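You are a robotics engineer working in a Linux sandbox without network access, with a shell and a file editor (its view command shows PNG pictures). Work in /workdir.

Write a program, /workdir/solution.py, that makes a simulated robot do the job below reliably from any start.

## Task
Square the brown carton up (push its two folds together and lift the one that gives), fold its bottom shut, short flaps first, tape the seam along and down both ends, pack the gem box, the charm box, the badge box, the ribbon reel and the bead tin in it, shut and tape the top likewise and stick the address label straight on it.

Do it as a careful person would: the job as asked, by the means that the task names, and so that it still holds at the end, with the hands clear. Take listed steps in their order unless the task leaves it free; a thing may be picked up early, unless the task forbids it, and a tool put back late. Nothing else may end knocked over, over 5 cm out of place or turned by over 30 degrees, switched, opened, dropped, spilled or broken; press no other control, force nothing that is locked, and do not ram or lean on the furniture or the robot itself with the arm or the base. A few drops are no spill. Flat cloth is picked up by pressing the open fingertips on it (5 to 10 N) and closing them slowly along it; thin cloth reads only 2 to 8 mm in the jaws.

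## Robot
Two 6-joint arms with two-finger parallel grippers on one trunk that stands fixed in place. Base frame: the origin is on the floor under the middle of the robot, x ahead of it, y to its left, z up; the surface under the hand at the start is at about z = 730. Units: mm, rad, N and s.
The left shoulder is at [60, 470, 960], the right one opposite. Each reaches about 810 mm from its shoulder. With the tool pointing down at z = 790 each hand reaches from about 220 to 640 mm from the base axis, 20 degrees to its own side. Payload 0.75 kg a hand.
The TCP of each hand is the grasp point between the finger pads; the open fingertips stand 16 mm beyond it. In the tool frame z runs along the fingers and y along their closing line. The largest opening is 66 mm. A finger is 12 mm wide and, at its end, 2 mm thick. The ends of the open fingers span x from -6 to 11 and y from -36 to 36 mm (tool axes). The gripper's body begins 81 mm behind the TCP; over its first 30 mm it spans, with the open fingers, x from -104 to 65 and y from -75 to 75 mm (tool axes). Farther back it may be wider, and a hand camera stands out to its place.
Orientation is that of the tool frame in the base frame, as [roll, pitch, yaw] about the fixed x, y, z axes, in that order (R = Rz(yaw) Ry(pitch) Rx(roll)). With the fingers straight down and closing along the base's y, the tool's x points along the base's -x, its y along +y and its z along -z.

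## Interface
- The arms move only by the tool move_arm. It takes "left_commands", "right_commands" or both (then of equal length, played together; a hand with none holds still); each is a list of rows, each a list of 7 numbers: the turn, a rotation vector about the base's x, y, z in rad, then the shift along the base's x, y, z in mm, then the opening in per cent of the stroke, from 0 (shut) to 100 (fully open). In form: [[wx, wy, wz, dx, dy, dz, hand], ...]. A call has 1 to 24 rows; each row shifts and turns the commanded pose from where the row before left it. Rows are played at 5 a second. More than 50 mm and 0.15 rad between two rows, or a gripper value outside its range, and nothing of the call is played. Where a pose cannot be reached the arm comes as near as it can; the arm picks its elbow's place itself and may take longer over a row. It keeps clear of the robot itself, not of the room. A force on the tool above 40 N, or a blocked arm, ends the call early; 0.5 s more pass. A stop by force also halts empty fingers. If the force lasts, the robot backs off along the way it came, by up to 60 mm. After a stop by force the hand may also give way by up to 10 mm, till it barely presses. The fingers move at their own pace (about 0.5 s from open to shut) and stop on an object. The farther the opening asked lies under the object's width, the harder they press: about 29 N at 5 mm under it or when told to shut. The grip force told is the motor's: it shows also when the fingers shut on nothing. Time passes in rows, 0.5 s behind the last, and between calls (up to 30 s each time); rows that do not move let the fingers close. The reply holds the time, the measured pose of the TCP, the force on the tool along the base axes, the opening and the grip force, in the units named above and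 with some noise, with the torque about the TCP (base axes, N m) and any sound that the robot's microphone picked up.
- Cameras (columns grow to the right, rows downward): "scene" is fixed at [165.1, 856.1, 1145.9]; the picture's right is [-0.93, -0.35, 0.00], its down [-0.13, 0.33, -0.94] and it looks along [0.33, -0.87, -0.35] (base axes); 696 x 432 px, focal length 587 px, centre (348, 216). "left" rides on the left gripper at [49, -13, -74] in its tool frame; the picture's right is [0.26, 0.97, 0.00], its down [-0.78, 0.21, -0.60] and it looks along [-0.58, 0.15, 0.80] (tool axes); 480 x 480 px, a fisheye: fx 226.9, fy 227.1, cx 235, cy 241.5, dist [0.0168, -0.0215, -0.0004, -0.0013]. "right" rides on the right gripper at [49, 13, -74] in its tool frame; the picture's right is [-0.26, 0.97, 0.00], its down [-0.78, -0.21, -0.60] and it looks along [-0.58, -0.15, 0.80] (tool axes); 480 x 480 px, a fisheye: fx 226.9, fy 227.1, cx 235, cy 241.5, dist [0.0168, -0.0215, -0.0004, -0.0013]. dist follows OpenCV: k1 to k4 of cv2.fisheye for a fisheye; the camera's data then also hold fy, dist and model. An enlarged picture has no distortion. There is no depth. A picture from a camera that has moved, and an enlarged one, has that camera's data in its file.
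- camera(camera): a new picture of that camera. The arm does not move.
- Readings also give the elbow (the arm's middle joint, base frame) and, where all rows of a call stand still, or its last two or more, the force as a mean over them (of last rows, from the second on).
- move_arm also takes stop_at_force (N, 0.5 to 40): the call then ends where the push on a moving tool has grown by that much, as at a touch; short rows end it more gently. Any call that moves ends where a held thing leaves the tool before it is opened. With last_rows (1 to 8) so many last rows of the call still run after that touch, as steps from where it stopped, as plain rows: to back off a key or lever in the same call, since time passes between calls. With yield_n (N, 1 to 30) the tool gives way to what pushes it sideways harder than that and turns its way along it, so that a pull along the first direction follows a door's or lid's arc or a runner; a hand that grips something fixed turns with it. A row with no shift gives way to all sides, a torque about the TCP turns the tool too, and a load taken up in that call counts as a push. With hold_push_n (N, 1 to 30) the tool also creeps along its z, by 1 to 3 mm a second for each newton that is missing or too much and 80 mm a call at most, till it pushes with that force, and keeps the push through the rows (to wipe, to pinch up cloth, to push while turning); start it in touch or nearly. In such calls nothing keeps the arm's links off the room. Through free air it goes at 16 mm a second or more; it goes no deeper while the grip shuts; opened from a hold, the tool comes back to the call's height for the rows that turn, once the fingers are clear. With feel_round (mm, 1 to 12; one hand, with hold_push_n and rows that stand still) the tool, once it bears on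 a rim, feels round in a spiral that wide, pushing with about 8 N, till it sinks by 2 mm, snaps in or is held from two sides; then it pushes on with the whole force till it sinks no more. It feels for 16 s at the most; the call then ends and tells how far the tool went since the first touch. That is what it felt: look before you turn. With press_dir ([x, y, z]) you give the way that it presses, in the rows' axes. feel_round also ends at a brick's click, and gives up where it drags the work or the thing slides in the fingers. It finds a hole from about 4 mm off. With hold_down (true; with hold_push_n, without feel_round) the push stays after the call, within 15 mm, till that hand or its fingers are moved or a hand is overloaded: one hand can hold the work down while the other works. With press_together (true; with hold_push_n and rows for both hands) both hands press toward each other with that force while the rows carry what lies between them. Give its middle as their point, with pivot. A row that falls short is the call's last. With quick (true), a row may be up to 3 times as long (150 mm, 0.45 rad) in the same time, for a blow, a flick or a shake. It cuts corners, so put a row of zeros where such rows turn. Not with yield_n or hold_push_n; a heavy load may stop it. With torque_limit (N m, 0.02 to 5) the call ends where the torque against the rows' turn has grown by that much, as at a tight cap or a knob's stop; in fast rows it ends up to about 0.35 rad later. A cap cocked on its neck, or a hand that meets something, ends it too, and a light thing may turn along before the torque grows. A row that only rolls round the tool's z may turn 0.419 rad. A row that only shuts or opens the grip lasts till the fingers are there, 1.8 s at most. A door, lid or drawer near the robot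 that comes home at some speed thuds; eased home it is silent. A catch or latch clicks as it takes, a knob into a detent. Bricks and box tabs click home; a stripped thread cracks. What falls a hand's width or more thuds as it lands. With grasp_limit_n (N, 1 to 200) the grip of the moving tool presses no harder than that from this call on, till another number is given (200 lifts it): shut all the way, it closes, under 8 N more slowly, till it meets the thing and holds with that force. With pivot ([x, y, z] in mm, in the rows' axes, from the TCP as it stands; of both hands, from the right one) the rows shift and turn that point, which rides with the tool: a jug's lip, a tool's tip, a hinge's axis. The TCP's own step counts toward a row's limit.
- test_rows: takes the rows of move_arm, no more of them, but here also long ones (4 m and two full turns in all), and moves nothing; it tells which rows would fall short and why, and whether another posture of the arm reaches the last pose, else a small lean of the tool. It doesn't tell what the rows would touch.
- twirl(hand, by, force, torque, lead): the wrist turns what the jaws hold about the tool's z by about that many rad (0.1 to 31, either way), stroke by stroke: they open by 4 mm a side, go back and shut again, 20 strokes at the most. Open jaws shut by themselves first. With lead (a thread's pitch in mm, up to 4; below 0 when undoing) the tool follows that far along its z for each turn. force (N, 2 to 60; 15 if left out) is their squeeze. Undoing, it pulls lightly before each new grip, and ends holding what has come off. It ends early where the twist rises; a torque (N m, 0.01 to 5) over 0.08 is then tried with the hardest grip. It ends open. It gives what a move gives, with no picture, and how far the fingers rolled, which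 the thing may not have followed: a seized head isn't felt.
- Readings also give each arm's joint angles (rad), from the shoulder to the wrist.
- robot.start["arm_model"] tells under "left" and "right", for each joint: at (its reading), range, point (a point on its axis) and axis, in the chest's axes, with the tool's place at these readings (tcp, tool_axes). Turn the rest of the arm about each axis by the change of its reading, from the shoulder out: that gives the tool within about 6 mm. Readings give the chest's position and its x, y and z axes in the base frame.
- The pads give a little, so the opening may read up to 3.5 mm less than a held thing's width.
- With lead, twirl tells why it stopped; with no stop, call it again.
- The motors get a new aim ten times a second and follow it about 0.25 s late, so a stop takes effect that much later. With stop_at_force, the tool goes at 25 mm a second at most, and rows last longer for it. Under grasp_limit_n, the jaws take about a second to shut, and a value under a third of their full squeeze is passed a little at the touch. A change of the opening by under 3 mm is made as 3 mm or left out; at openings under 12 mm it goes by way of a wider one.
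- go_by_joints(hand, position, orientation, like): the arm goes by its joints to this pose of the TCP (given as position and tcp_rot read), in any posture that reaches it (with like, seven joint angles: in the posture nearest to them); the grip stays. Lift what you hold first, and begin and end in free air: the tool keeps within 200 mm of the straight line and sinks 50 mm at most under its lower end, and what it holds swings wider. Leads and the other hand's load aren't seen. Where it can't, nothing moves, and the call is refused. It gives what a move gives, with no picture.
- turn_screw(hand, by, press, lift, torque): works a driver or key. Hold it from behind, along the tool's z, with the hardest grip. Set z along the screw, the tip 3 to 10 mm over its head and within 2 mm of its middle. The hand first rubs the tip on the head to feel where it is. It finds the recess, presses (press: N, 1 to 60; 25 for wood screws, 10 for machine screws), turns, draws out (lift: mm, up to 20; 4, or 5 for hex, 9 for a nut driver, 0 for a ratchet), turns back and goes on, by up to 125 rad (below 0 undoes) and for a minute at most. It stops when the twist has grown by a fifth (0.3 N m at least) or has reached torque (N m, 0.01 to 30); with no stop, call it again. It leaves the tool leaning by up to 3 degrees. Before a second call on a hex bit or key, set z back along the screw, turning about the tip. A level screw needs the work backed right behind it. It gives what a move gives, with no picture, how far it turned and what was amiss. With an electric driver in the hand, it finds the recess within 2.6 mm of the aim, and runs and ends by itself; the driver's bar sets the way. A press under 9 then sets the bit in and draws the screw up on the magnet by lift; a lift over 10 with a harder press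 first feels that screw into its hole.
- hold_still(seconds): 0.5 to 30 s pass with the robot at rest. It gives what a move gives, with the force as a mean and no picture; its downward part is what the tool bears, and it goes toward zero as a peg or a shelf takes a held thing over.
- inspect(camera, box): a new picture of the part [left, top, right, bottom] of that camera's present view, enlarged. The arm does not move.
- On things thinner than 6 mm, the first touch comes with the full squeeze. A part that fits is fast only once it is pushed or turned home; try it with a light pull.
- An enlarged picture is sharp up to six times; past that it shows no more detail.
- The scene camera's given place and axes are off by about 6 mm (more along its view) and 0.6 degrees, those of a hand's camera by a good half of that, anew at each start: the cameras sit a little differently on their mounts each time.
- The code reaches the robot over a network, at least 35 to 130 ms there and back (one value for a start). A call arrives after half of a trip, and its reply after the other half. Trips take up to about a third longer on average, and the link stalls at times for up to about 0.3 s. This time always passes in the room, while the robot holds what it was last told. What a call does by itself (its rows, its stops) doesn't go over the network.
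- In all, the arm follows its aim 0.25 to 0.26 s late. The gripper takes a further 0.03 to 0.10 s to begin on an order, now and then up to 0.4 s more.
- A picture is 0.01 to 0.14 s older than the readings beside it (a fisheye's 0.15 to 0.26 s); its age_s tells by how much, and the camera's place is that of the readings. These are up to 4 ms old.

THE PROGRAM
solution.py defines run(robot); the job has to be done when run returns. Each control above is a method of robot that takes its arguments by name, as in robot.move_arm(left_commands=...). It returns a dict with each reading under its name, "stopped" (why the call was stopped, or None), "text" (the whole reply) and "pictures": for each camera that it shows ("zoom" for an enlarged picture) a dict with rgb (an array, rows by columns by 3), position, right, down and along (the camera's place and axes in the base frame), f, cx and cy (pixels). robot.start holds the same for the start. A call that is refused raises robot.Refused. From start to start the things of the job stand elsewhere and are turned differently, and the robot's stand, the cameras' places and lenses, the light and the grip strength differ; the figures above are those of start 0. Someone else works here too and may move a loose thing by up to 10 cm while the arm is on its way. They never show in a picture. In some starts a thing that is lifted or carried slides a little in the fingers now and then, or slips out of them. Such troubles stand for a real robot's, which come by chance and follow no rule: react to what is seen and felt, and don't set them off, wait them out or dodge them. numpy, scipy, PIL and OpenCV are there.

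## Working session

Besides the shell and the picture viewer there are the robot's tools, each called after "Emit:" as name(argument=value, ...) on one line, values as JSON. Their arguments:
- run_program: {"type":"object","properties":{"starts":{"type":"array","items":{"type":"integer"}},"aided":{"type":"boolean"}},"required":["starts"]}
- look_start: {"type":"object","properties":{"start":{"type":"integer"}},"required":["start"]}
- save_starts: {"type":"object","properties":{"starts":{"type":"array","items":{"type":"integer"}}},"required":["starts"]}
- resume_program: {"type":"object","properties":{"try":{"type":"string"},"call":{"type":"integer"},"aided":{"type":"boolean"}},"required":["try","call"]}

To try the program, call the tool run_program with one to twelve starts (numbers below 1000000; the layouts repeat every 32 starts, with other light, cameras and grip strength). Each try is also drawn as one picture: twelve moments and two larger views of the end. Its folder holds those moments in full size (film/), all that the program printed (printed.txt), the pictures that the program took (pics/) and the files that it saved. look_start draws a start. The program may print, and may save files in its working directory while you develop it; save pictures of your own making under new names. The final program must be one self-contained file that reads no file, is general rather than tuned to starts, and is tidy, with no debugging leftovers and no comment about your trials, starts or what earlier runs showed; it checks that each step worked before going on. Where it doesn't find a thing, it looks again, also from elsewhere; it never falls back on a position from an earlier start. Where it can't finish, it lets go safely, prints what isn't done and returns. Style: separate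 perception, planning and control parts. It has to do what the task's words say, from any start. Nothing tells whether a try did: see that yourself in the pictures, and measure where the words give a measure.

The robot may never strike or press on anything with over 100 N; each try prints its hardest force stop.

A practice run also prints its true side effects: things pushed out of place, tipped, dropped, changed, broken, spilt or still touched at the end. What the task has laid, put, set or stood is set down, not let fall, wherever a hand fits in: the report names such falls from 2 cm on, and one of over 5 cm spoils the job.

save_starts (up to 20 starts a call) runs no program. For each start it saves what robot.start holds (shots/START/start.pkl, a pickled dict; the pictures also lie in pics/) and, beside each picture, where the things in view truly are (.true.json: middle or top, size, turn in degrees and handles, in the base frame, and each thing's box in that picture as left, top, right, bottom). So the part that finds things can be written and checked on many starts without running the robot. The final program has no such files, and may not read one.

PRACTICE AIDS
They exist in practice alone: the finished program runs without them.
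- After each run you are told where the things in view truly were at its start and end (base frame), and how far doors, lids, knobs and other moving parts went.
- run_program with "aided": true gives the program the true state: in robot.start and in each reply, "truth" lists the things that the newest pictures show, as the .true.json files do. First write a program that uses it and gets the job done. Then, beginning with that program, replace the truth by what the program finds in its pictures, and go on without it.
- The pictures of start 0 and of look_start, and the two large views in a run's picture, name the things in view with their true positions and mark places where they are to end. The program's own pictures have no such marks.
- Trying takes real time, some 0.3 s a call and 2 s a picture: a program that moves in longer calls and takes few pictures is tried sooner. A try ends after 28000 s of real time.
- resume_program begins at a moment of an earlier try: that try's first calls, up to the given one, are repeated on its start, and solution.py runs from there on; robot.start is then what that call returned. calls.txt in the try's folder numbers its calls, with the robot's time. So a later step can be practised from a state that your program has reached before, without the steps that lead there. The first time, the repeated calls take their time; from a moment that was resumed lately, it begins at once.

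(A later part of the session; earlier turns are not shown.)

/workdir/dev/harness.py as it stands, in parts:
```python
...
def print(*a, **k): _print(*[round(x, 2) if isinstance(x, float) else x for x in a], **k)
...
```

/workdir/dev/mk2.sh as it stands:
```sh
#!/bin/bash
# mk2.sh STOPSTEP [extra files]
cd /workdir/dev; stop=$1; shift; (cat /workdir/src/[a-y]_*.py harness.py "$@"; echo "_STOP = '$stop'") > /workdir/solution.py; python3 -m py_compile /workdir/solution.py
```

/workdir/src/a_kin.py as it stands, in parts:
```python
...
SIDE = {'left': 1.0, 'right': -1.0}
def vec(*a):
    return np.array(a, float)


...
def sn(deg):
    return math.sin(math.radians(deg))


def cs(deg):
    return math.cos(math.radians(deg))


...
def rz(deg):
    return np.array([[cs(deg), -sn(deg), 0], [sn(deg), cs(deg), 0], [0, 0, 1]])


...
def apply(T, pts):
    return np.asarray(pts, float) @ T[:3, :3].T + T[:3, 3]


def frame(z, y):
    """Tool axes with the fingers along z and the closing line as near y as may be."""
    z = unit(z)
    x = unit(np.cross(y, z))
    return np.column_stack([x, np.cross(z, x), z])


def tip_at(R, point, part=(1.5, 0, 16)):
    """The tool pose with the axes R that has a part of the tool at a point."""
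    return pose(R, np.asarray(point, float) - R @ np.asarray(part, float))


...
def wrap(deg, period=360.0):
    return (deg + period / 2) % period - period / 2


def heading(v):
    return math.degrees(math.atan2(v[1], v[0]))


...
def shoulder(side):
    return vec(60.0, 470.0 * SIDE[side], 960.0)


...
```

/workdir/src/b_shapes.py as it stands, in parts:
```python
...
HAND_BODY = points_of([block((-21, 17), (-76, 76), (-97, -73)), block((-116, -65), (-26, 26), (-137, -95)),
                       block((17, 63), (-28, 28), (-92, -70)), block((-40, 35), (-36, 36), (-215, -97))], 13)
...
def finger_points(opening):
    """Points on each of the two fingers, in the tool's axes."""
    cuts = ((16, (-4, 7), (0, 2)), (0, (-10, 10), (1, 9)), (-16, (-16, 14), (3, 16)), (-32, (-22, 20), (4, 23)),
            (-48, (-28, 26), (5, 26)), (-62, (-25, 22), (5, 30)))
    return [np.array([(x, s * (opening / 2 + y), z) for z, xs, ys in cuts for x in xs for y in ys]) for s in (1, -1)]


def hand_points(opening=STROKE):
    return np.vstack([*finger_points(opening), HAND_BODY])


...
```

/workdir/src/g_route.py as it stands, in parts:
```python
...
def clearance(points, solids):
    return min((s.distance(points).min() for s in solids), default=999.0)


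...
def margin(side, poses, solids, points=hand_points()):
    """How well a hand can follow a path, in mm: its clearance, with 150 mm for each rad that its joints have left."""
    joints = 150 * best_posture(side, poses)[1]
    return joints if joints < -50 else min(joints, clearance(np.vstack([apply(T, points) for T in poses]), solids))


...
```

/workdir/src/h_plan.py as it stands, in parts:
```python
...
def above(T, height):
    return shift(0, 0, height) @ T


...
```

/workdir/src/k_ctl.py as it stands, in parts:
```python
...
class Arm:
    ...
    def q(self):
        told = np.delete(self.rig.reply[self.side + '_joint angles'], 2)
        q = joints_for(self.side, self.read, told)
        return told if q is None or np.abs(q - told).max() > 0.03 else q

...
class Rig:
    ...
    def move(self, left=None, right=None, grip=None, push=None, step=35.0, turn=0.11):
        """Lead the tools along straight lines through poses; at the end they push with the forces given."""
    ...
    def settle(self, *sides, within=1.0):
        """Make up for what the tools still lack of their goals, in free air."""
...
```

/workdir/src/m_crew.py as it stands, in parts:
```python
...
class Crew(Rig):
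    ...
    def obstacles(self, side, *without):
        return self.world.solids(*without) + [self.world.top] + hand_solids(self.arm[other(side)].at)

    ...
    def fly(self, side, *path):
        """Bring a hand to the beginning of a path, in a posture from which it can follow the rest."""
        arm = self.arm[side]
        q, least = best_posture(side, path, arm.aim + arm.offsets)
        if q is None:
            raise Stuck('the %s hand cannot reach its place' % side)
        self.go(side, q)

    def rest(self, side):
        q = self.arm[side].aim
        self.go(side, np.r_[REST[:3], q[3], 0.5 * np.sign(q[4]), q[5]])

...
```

Emit:
run_program(starts=[1], aided=true)

```text
start 1: the program ran to its end; ended at 548 s after 293 calls; force stops 0; side effects: none; picture: runs/070_start1/film.png
truly, at the start (base frame, mm): brown carton middle [460.0, 80.0, 732.0], turned -90.0 degrees; gem box middle [380.0, 421.0, 744.0], turned -55.0 degrees; brown carton inside top [420.0, 80.0, 808.0], turned -90.0 degrees; charm box middle [486.0, 463.0, 745.0], turned 130.0 degrees; badge box middle [359.0, 238.0, 742.0], turned -20.0 degrees; ribbon reel middle [455.0, 284.0, 744.0], turned 162.0 degrees; bead tin middle [622.0, 427.0, 743.0], turned 68.0 degrees; address label middle [515.0, -440.0, 805.0], turned -90.0 degrees; brown carton back bottom flap middle [376.0, -70.0, 741.0], turned to 0.0 degrees (shut 90.0, open 0.0); brown carton back wall middle [460.0, -70.0, 741.0], turned to 178.0 degrees (shut 90.0, open 0.0); brown carton front bottom flap middle [376.0, 80.0, 732.0], turned to 0.0 degrees (shut 90.0, open 0.0); brown carton left bottom flap middle [380.0, 115.0, 738.0], turned to 0.0 degrees (shut 90.0, open 0.0); brown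 carton left wall middle [460.0, 115.0, 738.0], turned to 2.0 degrees (shut 90.0, open 0.0); brown carton back top flap middle [544.0, -70.0, 741.0], turned to 0.0 degrees (shut 90.0, open 0.0); brown carton front top flap middle [544.0, 80.0, 732.0], turned to 0.0 degrees (shut 90.0, open 0.0); brown carton left top flap middle [540.0, 115.0, 738.0], turned to 0.0 degrees (shut 90.0, open 0.0)
truly, at the end (base frame, mm): brown carton middle [520.0, 80.0, 732.0], turned -96.0 degrees; gem box middle [380.0, 421.0, 744.0], turned -55.0 degrees; brown carton inside top [481.0, 84.0, 809.0], turned -96.0 degrees; charm box middle [486.0, 463.0, 745.0], turned 130.0 degrees; badge box middle [359.0, 238.0, 742.0], turned -20.0 degrees; ribbon reel middle [455.0, 284.0, 744.0], turned 162.0 degrees; bead tin middle [622.0, 427.0, 743.0], turned 68.0 degrees; address label middle [515.0, -440.0, 805.0], turned -90.0 degrees; brown carton front bottom flap middle [437.0, 89.0, 732.0], turned to -0.1 degrees (shut 90.0, open 0.0); brown carton back bottom flap middle [436.0, 78.0, 885.0], turned to 0.0 degrees (shut 90.0, open 0.0); brown carton right bottom flap middle [428.0, -28.0, 808.0], turned to 0.6 degrees (shut 90.0, open 0.0); brown carton left bottom flap middle [452.0, 194.0, 809.0], turned to 0.4 degrees (shut 90.0, open 0.0); brown carton back wall middle [519.0, 70.0, 885.0], turned to 94.0 degrees (shut 90.0, open 0.0); brown carton right wall middle [508.0, -37.0, 808.0], turned to 86.0 degrees (shut 90.0, open 0.0); brown carton left wall middle [532.0, 186.0, 809.0], turned to 86.0 degrees (shut 90.0, open 0.0); red tape gun middle [499.0, -281.0, 759.0], turned 2.0 degrees
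truly, parts that move: brown carton back bottom flap turns from 90 (shut) to 0 (open) degrees: 0 at the start, 0 to 0 on the way, 0 at the end; brown carton back wall turns from 90 (shut) to 0 (open) degrees: 178 at the start, 47.6 to 178 on the way, 94 at the end; brown carton front bottom flap turns from 90 (shut) to 0 (open) degrees: 0 at the start, -0.1 to 0.1 on the way, -0.1 at the end; brown carton left bottom flap turns from 90 (shut) to 0 (open) degrees: 0 at the start, 0 to 0.6 on the way, 0.4 at the end; brown carton left wall turns from 90 (shut) to 0 (open) degrees: 2 at the start, 2 to 132.4 on the way, 86 at the end; brown carton back top flap turns from 90 (shut) to 0 (open) degrees: 0 at the start, 0 to 0 on the way, 0 at the end; brown carton front top flap turns from 90 (shut) to 0 (open) degrees: 0 at the start, 0 to 0.1 on the way, 0 at the end; brown carton left top flap turns from 90 (shut) to 0 (open) degrees: 0 at the start, 0 to 0 on the way, 0 at the end
== survey done at call 79 (cpu 11)
   table 729.1 E 291 gun [ 498.4 -284.2] label [ 513.5 -443.5   -0.2] shares [ 9.9  9.4  9.5  9.7 10.   9.1  9.1  8.7]
   [85] carton [461  77   0 729   2   0   0   0   0] 0.93 err [ 1.5 -3.2 -1.4] -0.3 | BBF=0 BTF=0 BW=178 FBF=0 FTF=0 LBF=0 LTF=0 LW=2 RBF=-0 RTF=-0 RW=2
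   [97] carton [499  64  -6 729   2   0   0   0   0] 0.90 err [ 0.2 -3.7 -1.1] 0.1 | BBF=0 BTF=0 BW=178 FBF=0 FTF=0 LBF=0 LTF=0 LW=2 RBF=-0 RTF=-0 RW=2
touch 5.43 3.27
   [126] carton [498  66  -5 729   2   0   0   0   0] 0.99 err [ 1.4 -3.8 -1.1] -0.1 | BBF=0 BTF=0 BW=178 FBF=-0 FTF=0 LBF=0 LTF=0 LW=2 RBF=-0 RTF=-0 RW=2
   [132] carton [499  66  -5 727   2   0   0   0   0] 0.95 err [ 2.1 -3.8 -3.4] -0.3 | BBF=0 BTF=0 BW=178 FBF=-0 FTF=0 LBF=0 LTF=0 LW=2 RBF=-0 RTF=-0 RW=2
touch 7.14 5.32
   [161] carton [512  73  -9 728   2   0   0   0   0] 0.99 err [ 2.  -4.1 -2.6] -0.2 | BBF=0 BTF=0 BW=178 FBF=-0 FTF=0 LBF=0 LTF=0 LW=2 RBF=-0 RTF=-0 RW=2
   [167] carton [512  73  -9 727   2   0   0   0   0] 0.88 err [ 1.9 -3.9 -3.5] -0.2 | BBF=0 BTF=0 BW=178 FBF=-0 FTF=0 LBF=0 LTF=0 LW=2 RBF=-0 RTF=-0 RW=2
touch 7.86 5.37
   [195] carton [512  74  -8 729   2   0   0   0   0] 0.95 err [ 1.3 -3.8 -1.7] -0.3 | BBF=0 BTF=0 BW=178 FBF=-0 FTF=0 LBF=0 LTF=0 LW=2 RBF=-0 RTF=-0 RW=2
   [201] carton [513  75  -8 728   2   0   0   0   0] 0.92 err [ 1.6 -3.3 -2.2] -0.4 | BBF=0 BTF=0 BW=178 FBF=-0 FTF=0 LBF=0 LTF=0 LW=2 RBF=-0 RTF=-0 RW=2
touch 6.47 4.32
   [230] carton [515  75  -8 729   2   0   0   0   0] 0.99 err [ 1.  -3.9 -1.3] 0.2 | BBF=0 BTF=0 BW=178 FBF=-0 FTF=0 LBF=0 LTF=0 LW=2 RBF=-0 RTF=-0 RW=2
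   [236] carton [515  75  -8 728   2   0   0   0   0] 0.93 err [ 1.1 -3.6 -2.7] 0.2 | BBF=0 BTF=0 BW=178 FBF=-0 FTF=0 LBF=0 LTF=0 LW=2 RBF=-0 RTF=-0 RW=2
touch 6.96 4.44
   [265] carton [518  78  -7 728   2   0   0   0   0] 0.99 err [ 1.7 -3.4 -2.2] 0.2 | BBF=0 BTF=0 BW=178 FBF=-0 FTF=0 LBF=0 LTF=0 LW=2 RBF=-0 RTF=-0 RW=2
   [271] carton [518  78  -7 727   2   0   0   0   0] 0.94 err [ 1.8 -3.1 -3.4] 0.2 | BBF=0 BTF=0 BW=178 FBF=-0 FTF=0 LBF=0 LTF=0 LW=2 RBF=-0 RTF=-0 RW=2
touch 0.53 5.13
FAILED Stuck('the carton does not stay square') [('square_carton', 1701)]
```

```bash
cd /workdir/dev; cat > x2.py <<'EOF'
def touches(crew):
    rng=np.random.default_rng(1); w=crew.world; out=[]
    for s in SIDE:
        n=0; crew.arm[s].grip=0
        while n<16:
            p=vec(rng.uniform(w.edge+20,w.edge+370),rng.uniform(-500,600),w.table); t=rng.choice([0,25,45]); az=rng.uniform(0,360); roll=rng.uniform(0,360)
            R=rz(az)@frame((sn(t),0,-cs(t)),(0,1,0))@rz(roll); tips=np.vstack(finger_points(0)); T=tip_at(R,p); T=above(T,w.table-apply(T,tips)[:,2].min())
            if margin(s,[above(T,70),T],crew.obstacles(s)[:-4]+crew.obstacles(s)[-3:],hand_points(0))<15 or clearance(apply(T,HAND_BODY),[w.top])<15: continue
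            n+=1; crew.fly(s,above(T,70),T); crew.move(**{s:above(T,12)}); crew.settle(s,within=2); row=[]
            for d in (5,8,13,8,5):
                crew.move(**{s:above(T,-d)},step=4); a=crew.arm[s]; row.append(apply(a.at,np.vstack(finger_points(a.width)))[:,2].min()); out.append((s,d,a.q,a.sent,a.width,crew.reply[s+'_force']))
            print(s[0],p[:2].round(),t,'%.0f %.0f'%(wrap(az-heading(p-shoulder(s))),roll),vec(*row)-730,crew.arm[s].q.round(1)); crew.move(**{s:above(T,70)})
        crew.rest(s)
    _pk.dump(out,open('touch.pkl','wb'))
STEPS=(STEPS[0],('touch',touches))
EOF
./mk2.sh touch x2.py; sed -n 76,82p ../runs/070_start1/calls.txt
```

```text
76 99.4 s hold_still
77 99.5 s camera
78 103.2 s move_arm
79 113.3 s hold_still
80 116.0 s move_arm
81 117.1 s hold_still
82 117.2 s camera
```

Emit:
resume_program(try="070_start1", call=79, aided=true)

```text
start 1: the program ran to its end; ended at 246 s after 93 calls; force stops 1, the hardest at 40 N; side effects: none; picture: runs/071_start1/film.png
truly, at the start (base frame, mm): brown carton middle [460.0, 80.0, 732.0], turned -90.0 degrees; gem box middle [380.0, 421.0, 744.0], turned -55.0 degrees; brown carton inside top [420.0, 80.0, 808.0], turned -90.0 degrees; charm box middle [486.0, 463.0, 745.0], turned 130.0 degrees; badge box middle [359.0, 238.0, 742.0], turned -20.0 degrees; ribbon reel middle [455.0, 284.0, 744.0], turned 162.0 degrees; bead tin middle [622.0, 427.0, 743.0], turned 68.0 degrees; address label middle [515.0, -440.0, 805.0], turned -90.0 degrees; brown carton back bottom flap middle [376.0, -70.0, 741.0], turned to 0.0 degrees (shut 90.0, open 0.0); brown carton back wall middle [460.0, -70.0, 741.0], turned to 178.0 degrees (shut 90.0, open 0.0); brown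 carton front bottom flap middle [376.0, 80.0, 732.0], turned to 0.0 degrees (shut 90.0, open 0.0); brown carton left bottom flap middle [380.0, 115.0, 738.0], turned to 0.0 degrees (shut 90.0, open 0.0); brown carton left wall middle [460.0, 115.0, 738.0], turned to 2.0 degrees (shut 90.0, open 0.0); brown carton back top flap middle [544.0, -70.0, 741.0], turned to 0.0 degrees (shut 90.0, open 0.0); brown carton front top flap middle [544.0, 80.0, 732.0], turned to 0.0 degrees (shut 90.0, open 0.0); brown carton left top flap middle [540.0, 115.0, 738.0], turned to 0.0 degrees (shut 90.0, open 0.0)
truly, at the end (base frame, mm): brown carton middle [460.0, 80.0, 732.0], turned -90.0 degrees; gem box middle [380.0, 421.0, 744.0], turned -55.0 degrees; brown carton inside top [420.0, 80.0, 808.0], turned -90.0 degrees; charm box middle [486.0, 463.0, 745.0], turned 130.0 degrees; badge box middle [359.0, 238.0, 742.0], turned -20.0 degrees; ribbon reel middle [455.0, 284.0, 744.0], turned 162.0 degrees; bead tin middle [622.0, 427.0, 743.0], turned 68.0 degrees; address label middle [515.0, -440.0, 805.0], turned -90.0 degrees; label feeder middle [541.0, -440.0, 767.0], turned -90.0 degrees; red tape gun middle [499.0, -281.0, 759.0], turned 2.0 degrees; brown carton left bottom flap middle [380.0, 115.0, 738.0], turned to 0.0 degrees (shut 90.0, open 0.0); brown carton left wall middle [460.0, 115.0, 738.0], turned to 2.0 degrees (shut 90.0, open 0.0); brown carton front bottom flap middle [376.0, 80.0, 732.0], turned to 0.0 degrees (shut 90.0, open 0.0)
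truly, parts that move: brown carton back bottom flap turns from 90 (shut) to 0 (open) degrees: 0 at the start, 0 to 0 on the way, 0 at the end; brown carton back wall turns from 90 (shut) to 0 (open) degrees: 178 at the start, 178 to 178 on the way, 178 at the end; brown carton front bottom flap turns from 90 (shut) to 0 (open) degrees: 0 at the start, 0 to 0 on the way, 0 at the end; brown carton left bottom flap turns from 90 (shut) to 0 (open) degrees: 0 at the start, 0 to 0 on the way, 0 at the end; brown carton left wall turns from 90 (shut) to 0 (open) degrees: 2 at the start, 2 to 2 on the way, 2 at the end; brown carton back top flap turns from 90 (shut) to 0 (open) degrees: 0 at the start, 0 to 0 on the way, 0 at the end; brown carton front top flap turns from 90 (shut) to 0 (open) degrees: 0 at the start, 0 to 0 on the way, 0 at the end; brown carton left top flap turns from 90 (shut) to 0 (open) degrees: 0 at the start, 0 to 0 on the way, 0 at the end
resumed 070_start1/state_survey.key 0.2
l [490. 546.] 0 -28 112 [ -6.5 -11.1 -15.3  -9.4  -6.8] [-0.1  0.7  1.7 -0.1  0.8 -2.5]
l [593. 560.] 0 45 174 [ -5.9  -9.8 -13.9 -10.   -8.4] [-0.1  0.9  1.1 -0.1  1.1 -2.3]
l [565. 219.] 0 -21 228 [-2.6 -2.7 -2.8 -2.8 -2.8] [ 0.5  1.   1.  -0.1  1.2  1.9]
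l [578. 268.] 0 68 135 [-2.8 -2.8 -2.9 -2.5 -2.5] [ 0.4  1.   1.  -0.1  1.1 -1.2]
l [513. 569.] 0 -93 285 [ -4.4  -6.8 -12.   -8.1  -5.5] [-0.2  0.7  1.6 -0.1  0.8 -0.3]
l [363. 561.] 0 128 106 [ -6.6 -10.  -15.   -8.   -4.6] [-0.3  0.4  2.2 -0.1  0.5  0.3]
l [417. 599.] 0 75 306 [ -7.8  -9.3 -15.2  -8.3  -4.8] [-0.3  0.5  2.  -0.1  0.6  2.2]
l [500. 351.] 0 -154 220 [-2.1 -2.2 -2.4 -2.  -2. ] [ 0.3  0.7  1.6 -0.1  0.8 -0.3]
l [570. 216.] 0 -115 12 [-3.  -3.1 -3.1 -2.8 -2.8] [ 0.5  1.1  0.9 -0.1  1.2 -2.3]
l [344. 559.] 0 -106 122 [ -7.1 -11.2 -15.   -8.6  -5.3] [-0.3  0.4  2.3 -0.1  0.4  2.3]
   [172] STOP stopped in row 2 (left hand): the force on the tool passed its limit at 40 N (the readings are from after the stop); the commanded <>
FAILED Stuck('a move ended early') [('touches', 2073), ('move', 1467), ('_play', 1431)]
```

```bash
cd /workdir; ls; wc -l src/*.py; cat dev/mk2.sh
```

```text
__pycache__
dev
last.sh
mont.py
pics
runs
shots
solution.py
src
start0
tab.py
  201 src/a_kin.py
  271 src/b_shapes.py
  124 src/c_cam.py
  111 src/d_cal.py
  185 src/e_see.py
  107 src/g_route.py
  321 src/h_plan.py
  216 src/k_ctl.py
  102 src/m_crew.py
  344 src/n_job.py
 1982 total
#!/bin/bash
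# mk2.sh STOPSTEP [extra files]
cd /workdir/dev; stop=$1; shift; (cat /workdir/src/[a-y]_*.py harness.py "$@"; echo "_STOP = '$stop'") > /workdir/solution.py; python3 -m py_compile /workdir/solution.py
```

```bash
cd /workdir; cat src/a_kin.py src/b_shapes.py
```

```text
import functools
import itertools
import math

import cv2
import numpy as np
from scipy import ndimage
from scipy.optimize import least_squares
from scipy.spatial.transform import Rotation

# ---------------------------------------------------------------- geometry
TABLE = 730.0
UP = np.array([0.0, 0.0, 1.0])
SIDE = {'left': 1.0, 'right': -1.0}


def vec(*a):
    return np.array(a, float)


def unit(a):
    a = np.asarray(a, float)
    return a / max(np.linalg.norm(a), 1e-12)


def rot(axis, deg):
    return Rotation.from_rotvec(unit(axis) * math.radians(deg)).as_matrix()


def sn(deg):
    return math.sin(math.radians(deg))


def cs(deg):
    return math.cos(math.radians(deg))


def rx(deg):
    return np.array([[1, 0, 0], [0, cs(deg), -sn(deg)], [0, sn(deg), cs(deg)]])


def ry(deg):
    return np.array([[cs(deg), 0, sn(deg)], [0, 1, 0], [-sn(deg), 0, cs(deg)]])


def rz(deg):
    return np.array([[cs(deg), -sn(deg), 0], [sn(deg), cs(deg), 0], [0, 0, 1]])


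def rotvec(R):
    return Rotation.from_matrix(R).as_rotvec()


def pose(R=None, p=(0, 0, 0)):
    T = np.eye(4)
    if R is not None:
        T[:3, :3] = R
    T[:3, 3] = p
    return T


def shift(x, y=None, z=None):
    return pose(None, x if y is None else (x, y, z))


def inv(T):
    return pose(T[:3, :3].T, -T[:3, :3].T @ T[:3, 3])


def apply(T, pts):
    return np.asarray(pts, float) @ T[:3, :3].T + T[:3, 3]


def frame(z, y):
    """Tool axes with the fingers along z and the closing line as near y as may be."""
    z = unit(z)
    x = unit(np.cross(y, z))
    return np.column_stack([x, np.cross(z, x), z])


def tip_at(R, point, part=(1.5, 0, 16)):
    """The tool pose with the axes R that has a part of the tool at a point."""
    return pose(R, np.asarray(point, float) - R @ np.asarray(part, float))


def blend(A, B, s):
    R = Rotation.from_rotvec(s * rotvec(B[:3, :3] @ A[:3, :3].T)).as_matrix() @ A[:3, :3]
    return pose(R, A[:3, 3] + s * (B[:3, 3] - A[:3, 3]))


def gap(A, B):
    """Distance in mm and angle in rad between two poses."""
    return np.linalg.norm(A[:3, 3] - B[:3, 3]), np.linalg.norm(rotvec(A[:3, :3] @ B[:3, :3].T))


def wrap(deg, period=360.0):
    return (deg + period / 2) % period - period / 2


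def heading(v):
    return math.degrees(math.atan2(v[1], v[0]))


def gauss_newton(residuals, x, h):
    r = residuals(x)
    J = np.column_stack([(residuals(x + h * e) - r) / h for e in np.eye(len(x))])
    return x - np.linalg.lstsq(J, r, rcond=None)[0]


# ---------------------------------------------------------------- arm model
UPPER, FORE, HAND_LEN, BEND = 305.9, 300.0, 200.0, 0.1974
LOW = vec(-3.05, -1.81, 0.035, -3.05, -1.83, -3.05)
HIGH = vec(3.05, 1.22, 3.10, 3.05, 2.19, 3.05)


def shoulder(side):
    return vec(60.0, 470.0 * SIDE[side], 960.0)


def chain(side, q):
    """Tool pose, and the points and axes of the six joints."""
    s = -SIDE[side]
    d = math.degrees
    R1 = rz(d(s * q[0]))
    R2 = R1 @ ry(d(q[1]))
    R3 = R2 @ ry(d(q[2]))
    R4 = R3 @ rz(d(s * q[3]))
    R5 = R4 @ ry(d(q[4]))
    R6 = R5 @ rz(d(s * q[5]))
    top = shoulder(side)
    elbow = top + R2 @ vec(math.sin(BEND), 0, math.cos(BEND)) * UPPER
    wrist = elbow + R3[:, 2] * FORE
    points = np.array([top, top, elbow, wrist, wrist, wrist])
    axes = np.array([s * UP, R1[:, 1], R1[:, 1], s * R3[:, 2], R4[:, 1], s * R5[:, 2]])
    return pose(R6, wrist + R6[:, 2] * HAND_LEN), points, axes


def postures(side, T):
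    """The two sets of joint angles (elbow up, wrist either way) that give a tool pose."""
    s = -SIDE[side]
    w = T[:3, 3] - T[:3, 2] * HAND_LEN - shoulder(side)
    reach = np.linalg.norm(w)
    if not 120 < reach < UPPER + FORE - 0.5:
        return []
    inner = math.acos((UPPER ** 2 + reach ** 2 - FORE ** 2) / (2 * UPPER * reach))
    knee = math.pi - math.acos((UPPER ** 2 + FORE ** 2 - reach ** 2) / (2 * UPPER * FORE))
    turn = math.atan2(w[1], w[0])
    q1 = math.atan2(math.hypot(w[0], w[1]), w[2]) - inner - BEND
    q2 = knee + BEND
    M = (rz(math.degrees(turn)) @ ry(math.degrees(q1 + q2))).T @ T[:3, :3]
    options = []
    for sign in (1, -1):
        a = math.atan2(sign * M[1, 2], sign * M[0, 2])
        c = math.atan2(sign * M[2, 1], -sign * M[2, 0])
        options.append(vec(s * turn, q1, q2, s * a, sign * math.acos(np.clip(M[2, 2], -1, 1)), s * c))
    return options


def joints_for(side, T, near):
    """The posture for a tool pose that lies nearest to `near`; None out of reach."""
    options = [near + np.angle(np.exp(1j * (q - near))) for q in postures(side, T)]
    return min(options, key=lambda q: np.abs(q - near).sum()) if options else None


def between(poses, step=35.0, turn=0.11):
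    """The path through some poses in small steps, without the first pose."""
    out = []
    for A, B in zip(poses, poses[1:]):
        d, a = gap(A, B)
        n = max(1, math.ceil(max(d / step, a / turn)))
        out += [blend(A, B, (i + 1) / n) for i in range(n)]
    return out


def room(q):
    """How far in rad a posture is from the joints' ends, a straight elbow and a straight wrist."""
    return min((q - LOW).min(), (HIGH - q).min(), q[2] - 0.35, abs(q[4]) - 0.1)


def follow(side, poses, q):
    """Postures along a path from the posture q on, and the least room on the way."""
    out, least = [], room(q)
    for T in poses:
        nxt = joints_for(side, T, q)
        if nxt is None:
            return None, -9.0
        least = min(least, room(nxt), 1.0 - np.abs(nxt - q).max())
        q = nxt
        out.append(q)
    return out, least


def best_posture(side, poses, near=None):
    """The posture to begin a path in, and the least room on the way."""
    way = between(poses, 60.0, 0.2)
    found = [(follow(side, way, q)[1], q) for q in postures(side, poses[0])]
    if not found:
        return None, -9.0
    away = (lambda q: 0.0) if near is None else (lambda q: 0.01 * np.abs(q - near).sum())
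    least, q = max(found, key=lambda f: min(f[0], 0.2) - away(f[1]))
    return q, least


# ---------------------------------------------------------------- shapes
class Solid:
    """A convex prism: an outline in the x-y plane of the pose T, between two heights."""

    def __init__(self, T, outline, low, high):
        self.T, self.outline, self.low, self.high = T, np.asarray(outline, float), low, high

    def moved(self, T):
        return Solid(T @ self.T, self.outline, self.low, self.high)

    def planes(self):
        side = np.roll(self.outline, -1, 0) - self.outline
        n = np.column_stack([side[:, 1], -side[:, 0], np.zeros(len(side))])
        n /= np.linalg.norm(n, axis=1, keepdims=True)
        return np.vstack([n, UP, -UP]), np.r_[(n[:, :2] * self.outline).sum(1), self.high, -self.low]

    def edges(self, step):
        """Points along the edges, and the edges' directions, in the solid's own axes."""
        low, high = (np.column_stack([self.outline, np.full(len(self.outline), z)]) for z in (self.low, self.high))
        a, b = np.vstack([low, high, low]), np.vstack([np.roll(low, -1, 0), np.roll(high, -1, 0), high])
        length = np.linalg.norm(b - a, axis=1)
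        count = np.where(length < 4.0, 0, np.ceil(length / step)).astype(int)
        k = np.repeat(np.arange(len(a)), count)
        t = (np.arange(len(k)) - (np.cumsum(count) - count)[k] + 0.5) / count[k]
        return a[k] + t[:, None] * (b - a)[k], (b - a)[k] / length[k, None]

    def points(self, step=20.0):
        """The corners, and points along the edges."""
        corners = [(x, y, z) for x, y in self.outline for z in (self.low, self.high)]
        return apply(self.T, np.vstack([corners, self.edges(step)[0]]))

    def distance(self, pts):
        """How far points lie outside (a little too small off the corners); below 0 inside."""
        n, d = self.planes()
        return (apply(inv(self.T), pts) @ n.T - d).max(-1)

    def entry(self, eye, rays):
        """How far along each ray the solid is met; infinite where it is missed."""
        n, d = self.planes()
        speed = rays @ self.T[:3, :3] @ n.T
        t = (d - n @ apply(inv(self.T), eye)) / np.where(np.abs(speed) < 1e-9, 1e-9, speed)
        near, far = np.where(speed < -1e-9, t, 0).max(-1), np.where(speed >= -1e-9, t, np.inf).min(-1)
        return np.where(near < far, near, np.inf)


def block(x, y, z, T=np.eye(4)):
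    (x0, x1), (y0, y1) = sorted(x), sorted(y)
    return Solid(T, [(x0, y0), (x1, y0), (x1, y1), (x0, y1)], min(z), max(z))


def drum(radius, z, T=np.eye(4)):
    a = np.linspace(0, 2 * math.pi, 25)[:-1]
    return Solid(T, 1.006 * radius * np.column_stack([np.cos(a), np.sin(a)]), min(z), max(z))


def points_of(solids, step=20.0):
    return np.vstack([s.points(step) for s in solids])


def bounds(solids, T):
    pts = apply(inv(T), points_of(solids))
    return block(*zip(pts.min(0), pts.max(0)), T)


def on_table(x, y, yaw, z=TABLE):
    return pose(rz(yaw), (x, y, z))


def yaw_of(T):
    return heading(T[:3, 0])


STROKE = 66.0
TIP = vec(1.5, 0, 16)
HAND_BODY = points_of([block((-21, 17), (-76, 76), (-97, -73)), block((-116, -65), (-26, 26), (-137, -95)),
                       block((17, 63), (-28, 28), (-92, -70)), block((-40, 35), (-36, 36), (-215, -97))], 13)
ROBOT_BODY = block((-300, 195), (-700, 700), (0, 850))


def finger_points(opening):
    """Points on each of the two fingers, in the tool's axes."""
    cuts = ((16, (-4, 7), (0, 2)), (0, (-10, 10), (1, 9)), (-16, (-16, 14), (3, 16)), (-32, (-22, 20), (4, 23)),
            (-48, (-28, 26), (5, 26)), (-62, (-25, 22), (5, 30)))
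    return [np.array([(x, s * (opening / 2 + y), z) for z, xs, ys in cuts for x in xs for y in ys]) for s in (1, -1)]


def hand_points(opening=STROKE):
    return np.vstack([*finger_points(opening), HAND_BODY])


BOARD = 3.5
LONG, SHORT = 110.0, 75.0
LONG_HINGE, SHORT_HINGE, LONG_FLAP, SHORT_FLAP = 46.0, 42.0, 75.0, 71.0
OPEN, SHUT = (0.0, 0.0, 0.0, 0.0), (90.0, 90.0, 90.0, 90.0)
TOP, ON_FLAPS, ON_BOTTOM, FLOOR = LONG_HINGE + BOARD, LONG_HINGE + LONG_FLAP, 47.0, -39.5


def carton_solids(K, wall, upper=OPEN, lower=OPEN):
    """Walls and flaps. K is the middle, with x along the seam and z out of an opening; `wall` is the angle between
    the walls. The flaps' bends come in the order: end at +x, end at -x, side at +y, side at -y."""
    slant = vec(cs(wall), sn(wall), 0)
    sides = ((vec(LONG, 0, 0), wall - 180), (vec(-LONG, 0, 0), wall), (SHORT * slant, 0), (-SHORT * slant, 180))
    sizes = 2 * ((SHORT, SHORT_HINGE, SHORT_FLAP),) + 2 * ((LONG, LONG_HINGE, LONG_FLAP),)
    solids, face = [], (-BOARD / 2, BOARD / 2)
    for (middle, yaw), (half, hinge, length), *bends in zip(sides, sizes, upper, lower):
        P = K @ pose(rz(yaw), middle) @ shift(0, BOARD / 2, 0)
        solids.append(block((-half - 1, half + 1), face, (-hinge, hinge), P))
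        for end, bend in zip((1, -1), bends):
            solids.append(block((2.5 - half, half - 2.5), face, (0, end * length), P @ pose(rx(end * bend), (0, 0, end * hinge))))
    return solids


def lying(C, wall):
    """The middle of the carton that lies with its front wall at C (x toward its top end)."""
    return C @ pose(np.column_stack([(0, -1, 0), UP, (-1, 0, 0)]), (0, -SHORT * cs(wall), BOARD + SHORT * sn(wall)))


class Thing:
    """Something that is known by its outline. Its first four figures x are its place, its yaw and the table's height;
    `parts` gives its solids by colour for any such figures."""
    x = None
    turns = np.arange(-45, 46, 7.5)
    hub, size, share = vec(0, 0, 0), 100, 0.45

    @property
    def T(self):
        return on_table(*self.x[:4])

    @property
    def centre(self):
        return apply(self.T, self.hub)

    def guess(self, point):
        """Figures that put the middle of its colour at a point."""
        return vec(*(point - self.hub)[:2], 0, point[2] - self.hub[2])

    def spread(self, x):
        """How far each figure may be off."""
        return (10, 10, 10, 3)

    def variants(self, x):
        return [x]

    def put(self, T):
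        self.x = np.r_[T[:2, 3], yaw_of(T), T[2, 3], self.x[4:]]


class Item(Thing):
    """A thing to pack: a box (x along its length) or a drum with a coloured disc on top."""
    share = 0.55

    def __init__(self, name, colour, width, height, length=None, disc=None):
        self.name, self.colour, self.width, self.height = name, colour, width, height
        self.length, self.disc = length or width, disc
        self.hub, self.size = vec(0, 0, height), width
        self.turns = [0.0] if disc else np.arange(0, 180, 15.0)

    def body(self, T):
        if self.disc:
            return drum(self.width / 2, (0, self.height), T)
        return block((-self.length / 2, self.length / 2), (-self.width / 2, self.width / 2), (0, self.height), T)

    def parts_at(self, T):
        return {self.colour: [drum(self.disc, (self.height - 0.2, self.height), T) if self.disc else self.body(T)]}

    def parts(self, x):
        return self.parts_at(on_table(*x))

    def solids(self):
        return [self.body(self.T)]


class Gun(Thing):
    """The tape gun. Its axes lie in its middle, with x toward its head and z along the axis of its roll."""
    name, colour, hub, share = 'tape gun', 'orange', vec(35.5, 9.5, 53), 0.6
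    MIDDLE, ROLL, ROLLER = shift(0, 0, 29), shift(35.5, 9.5, 0), vec(141.5, -50.5, 0)
    BODY = [drum(56, (-29, 29), ROLL), block((-154, 0), (-29, -6), (-15, 15)), block((70, 154), (-63, -5), (-29, 29))]

    def parts_at(self, G):
        return {'red': [drum(37.5, (23.8, 24), G @ self.ROLL), block((-153, -23), (-27, -8), (-12, 12), G)]}

    def parts(self, x):
        return self.parts_at(on_table(*x) @ self.MIDDLE)

    def solids(self):
        return [s.moved(self.T @ self.MIDDLE) for s in self.BODY]


class Label(Thing):
    """The address label on its feeder, with x along its length."""
    name, colour, hub, size = 'address label', 'white', vec(0, 0, 75), 90
    HALF = vec(57, 38)

    def parts_at(self, L):
        return {'white': [block(*np.outer(self.HALF, (-1, 1)), (-0.2, 0), L)]}

    def parts(self, x):
        return self.parts_at(on_table(*x) @ shift(self.hub))

    def solids(self):
        return [block((-33, 86), (-60, 60), (0, 75), self.T)]


class Carton(Thing):
    """Its further figures are the angle between its walls and the bends of the four flaps that are to be shut next.
    While it lies, its place is that of its front wall; when it stands, `rise` is the height of its middle."""
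    name, colour, size = 'carton', 'brown', 240
    rise, lower = None, OPEN

    @property
    def wall(self):
        return 2.0 if self.x is None else self.x[4]

    @property
    def hub(self):
        return self.middle(vec(0, 0, 0, 0, self.wall))[:3, 3]

    @property
    def K(self):
        return self.middle(self.x)

    def guess(self, point):
        x = super().guess(point)
        return np.r_[x, self.wall, OPEN] if self.x is None else np.r_[x[:2], self.x[2:]]

    def spread(self, x):
        return (20, 20, 10, 3, *(0.3 if x[4] < 5 else 6,) * 5)

    def variants(self, x):
        if self.rise or x[4] < 5:
            return [x]
        return [x] + [np.r_[x[:4], wall, OPEN] for wall in (2, 25, 50, 70)]

    def stand(self, K, rise, lower):
        """Take it to stand with its middle at K and its upper flaps open."""
        self.rise, self.lower = rise, lower
        self.x = vec(*K[:2, 3], yaw_of(K), K[2, 3] - rise, 90, *OPEN)

    def middle(self, x):
        C = on_table(*x[:4])
        return C @ shift(0, 0, self.rise) if self.rise else lying(C, x[4])

    def parts(self, x):
        return {'brown': carton_solids(self.middle(x), x[4], x[5:], self.lower)}

    def solids(self):
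        return [bounds(self.parts(self.x)['brown'], self.K)]


class World:
    """What is known of the table and the things on it."""

    def __init__(self):
        self.carton, self.gun, self.label = Carton(), Gun(), Label()
        self.items = [Item('gem box', 'purple', 50, 28, length=100), Item('charm box', 'pink', 50, 30, length=60),
                      Item('badge box', 'teal', 45, 25, length=75), Item('ribbon reel', 'red', 52, 28, disc=21),
                      Item('bead tin', 'yellow', 54, 26, disc=22.5)]
        self.loose = [self.carton, self.gun, self.label, *self.items]
        self.table, self.edge = TABLE + 80, 200.0
        self.board = block((0, 400), (-500, 500), (-100, 500), pose(ry(27), (600, 0, TABLE)))

    @property
    def top(self):
        return block((self.edge, 1200), (-900, 900), (0, self.table))

    def solids(self, *without):
        """All that stands on or by the table, but for some things."""
        things = [t for t in self.loose if t.x is not None and t not in without]
        return [ROBOT_BODY, self.board] + [s for t in things for s in t.solids()]
```

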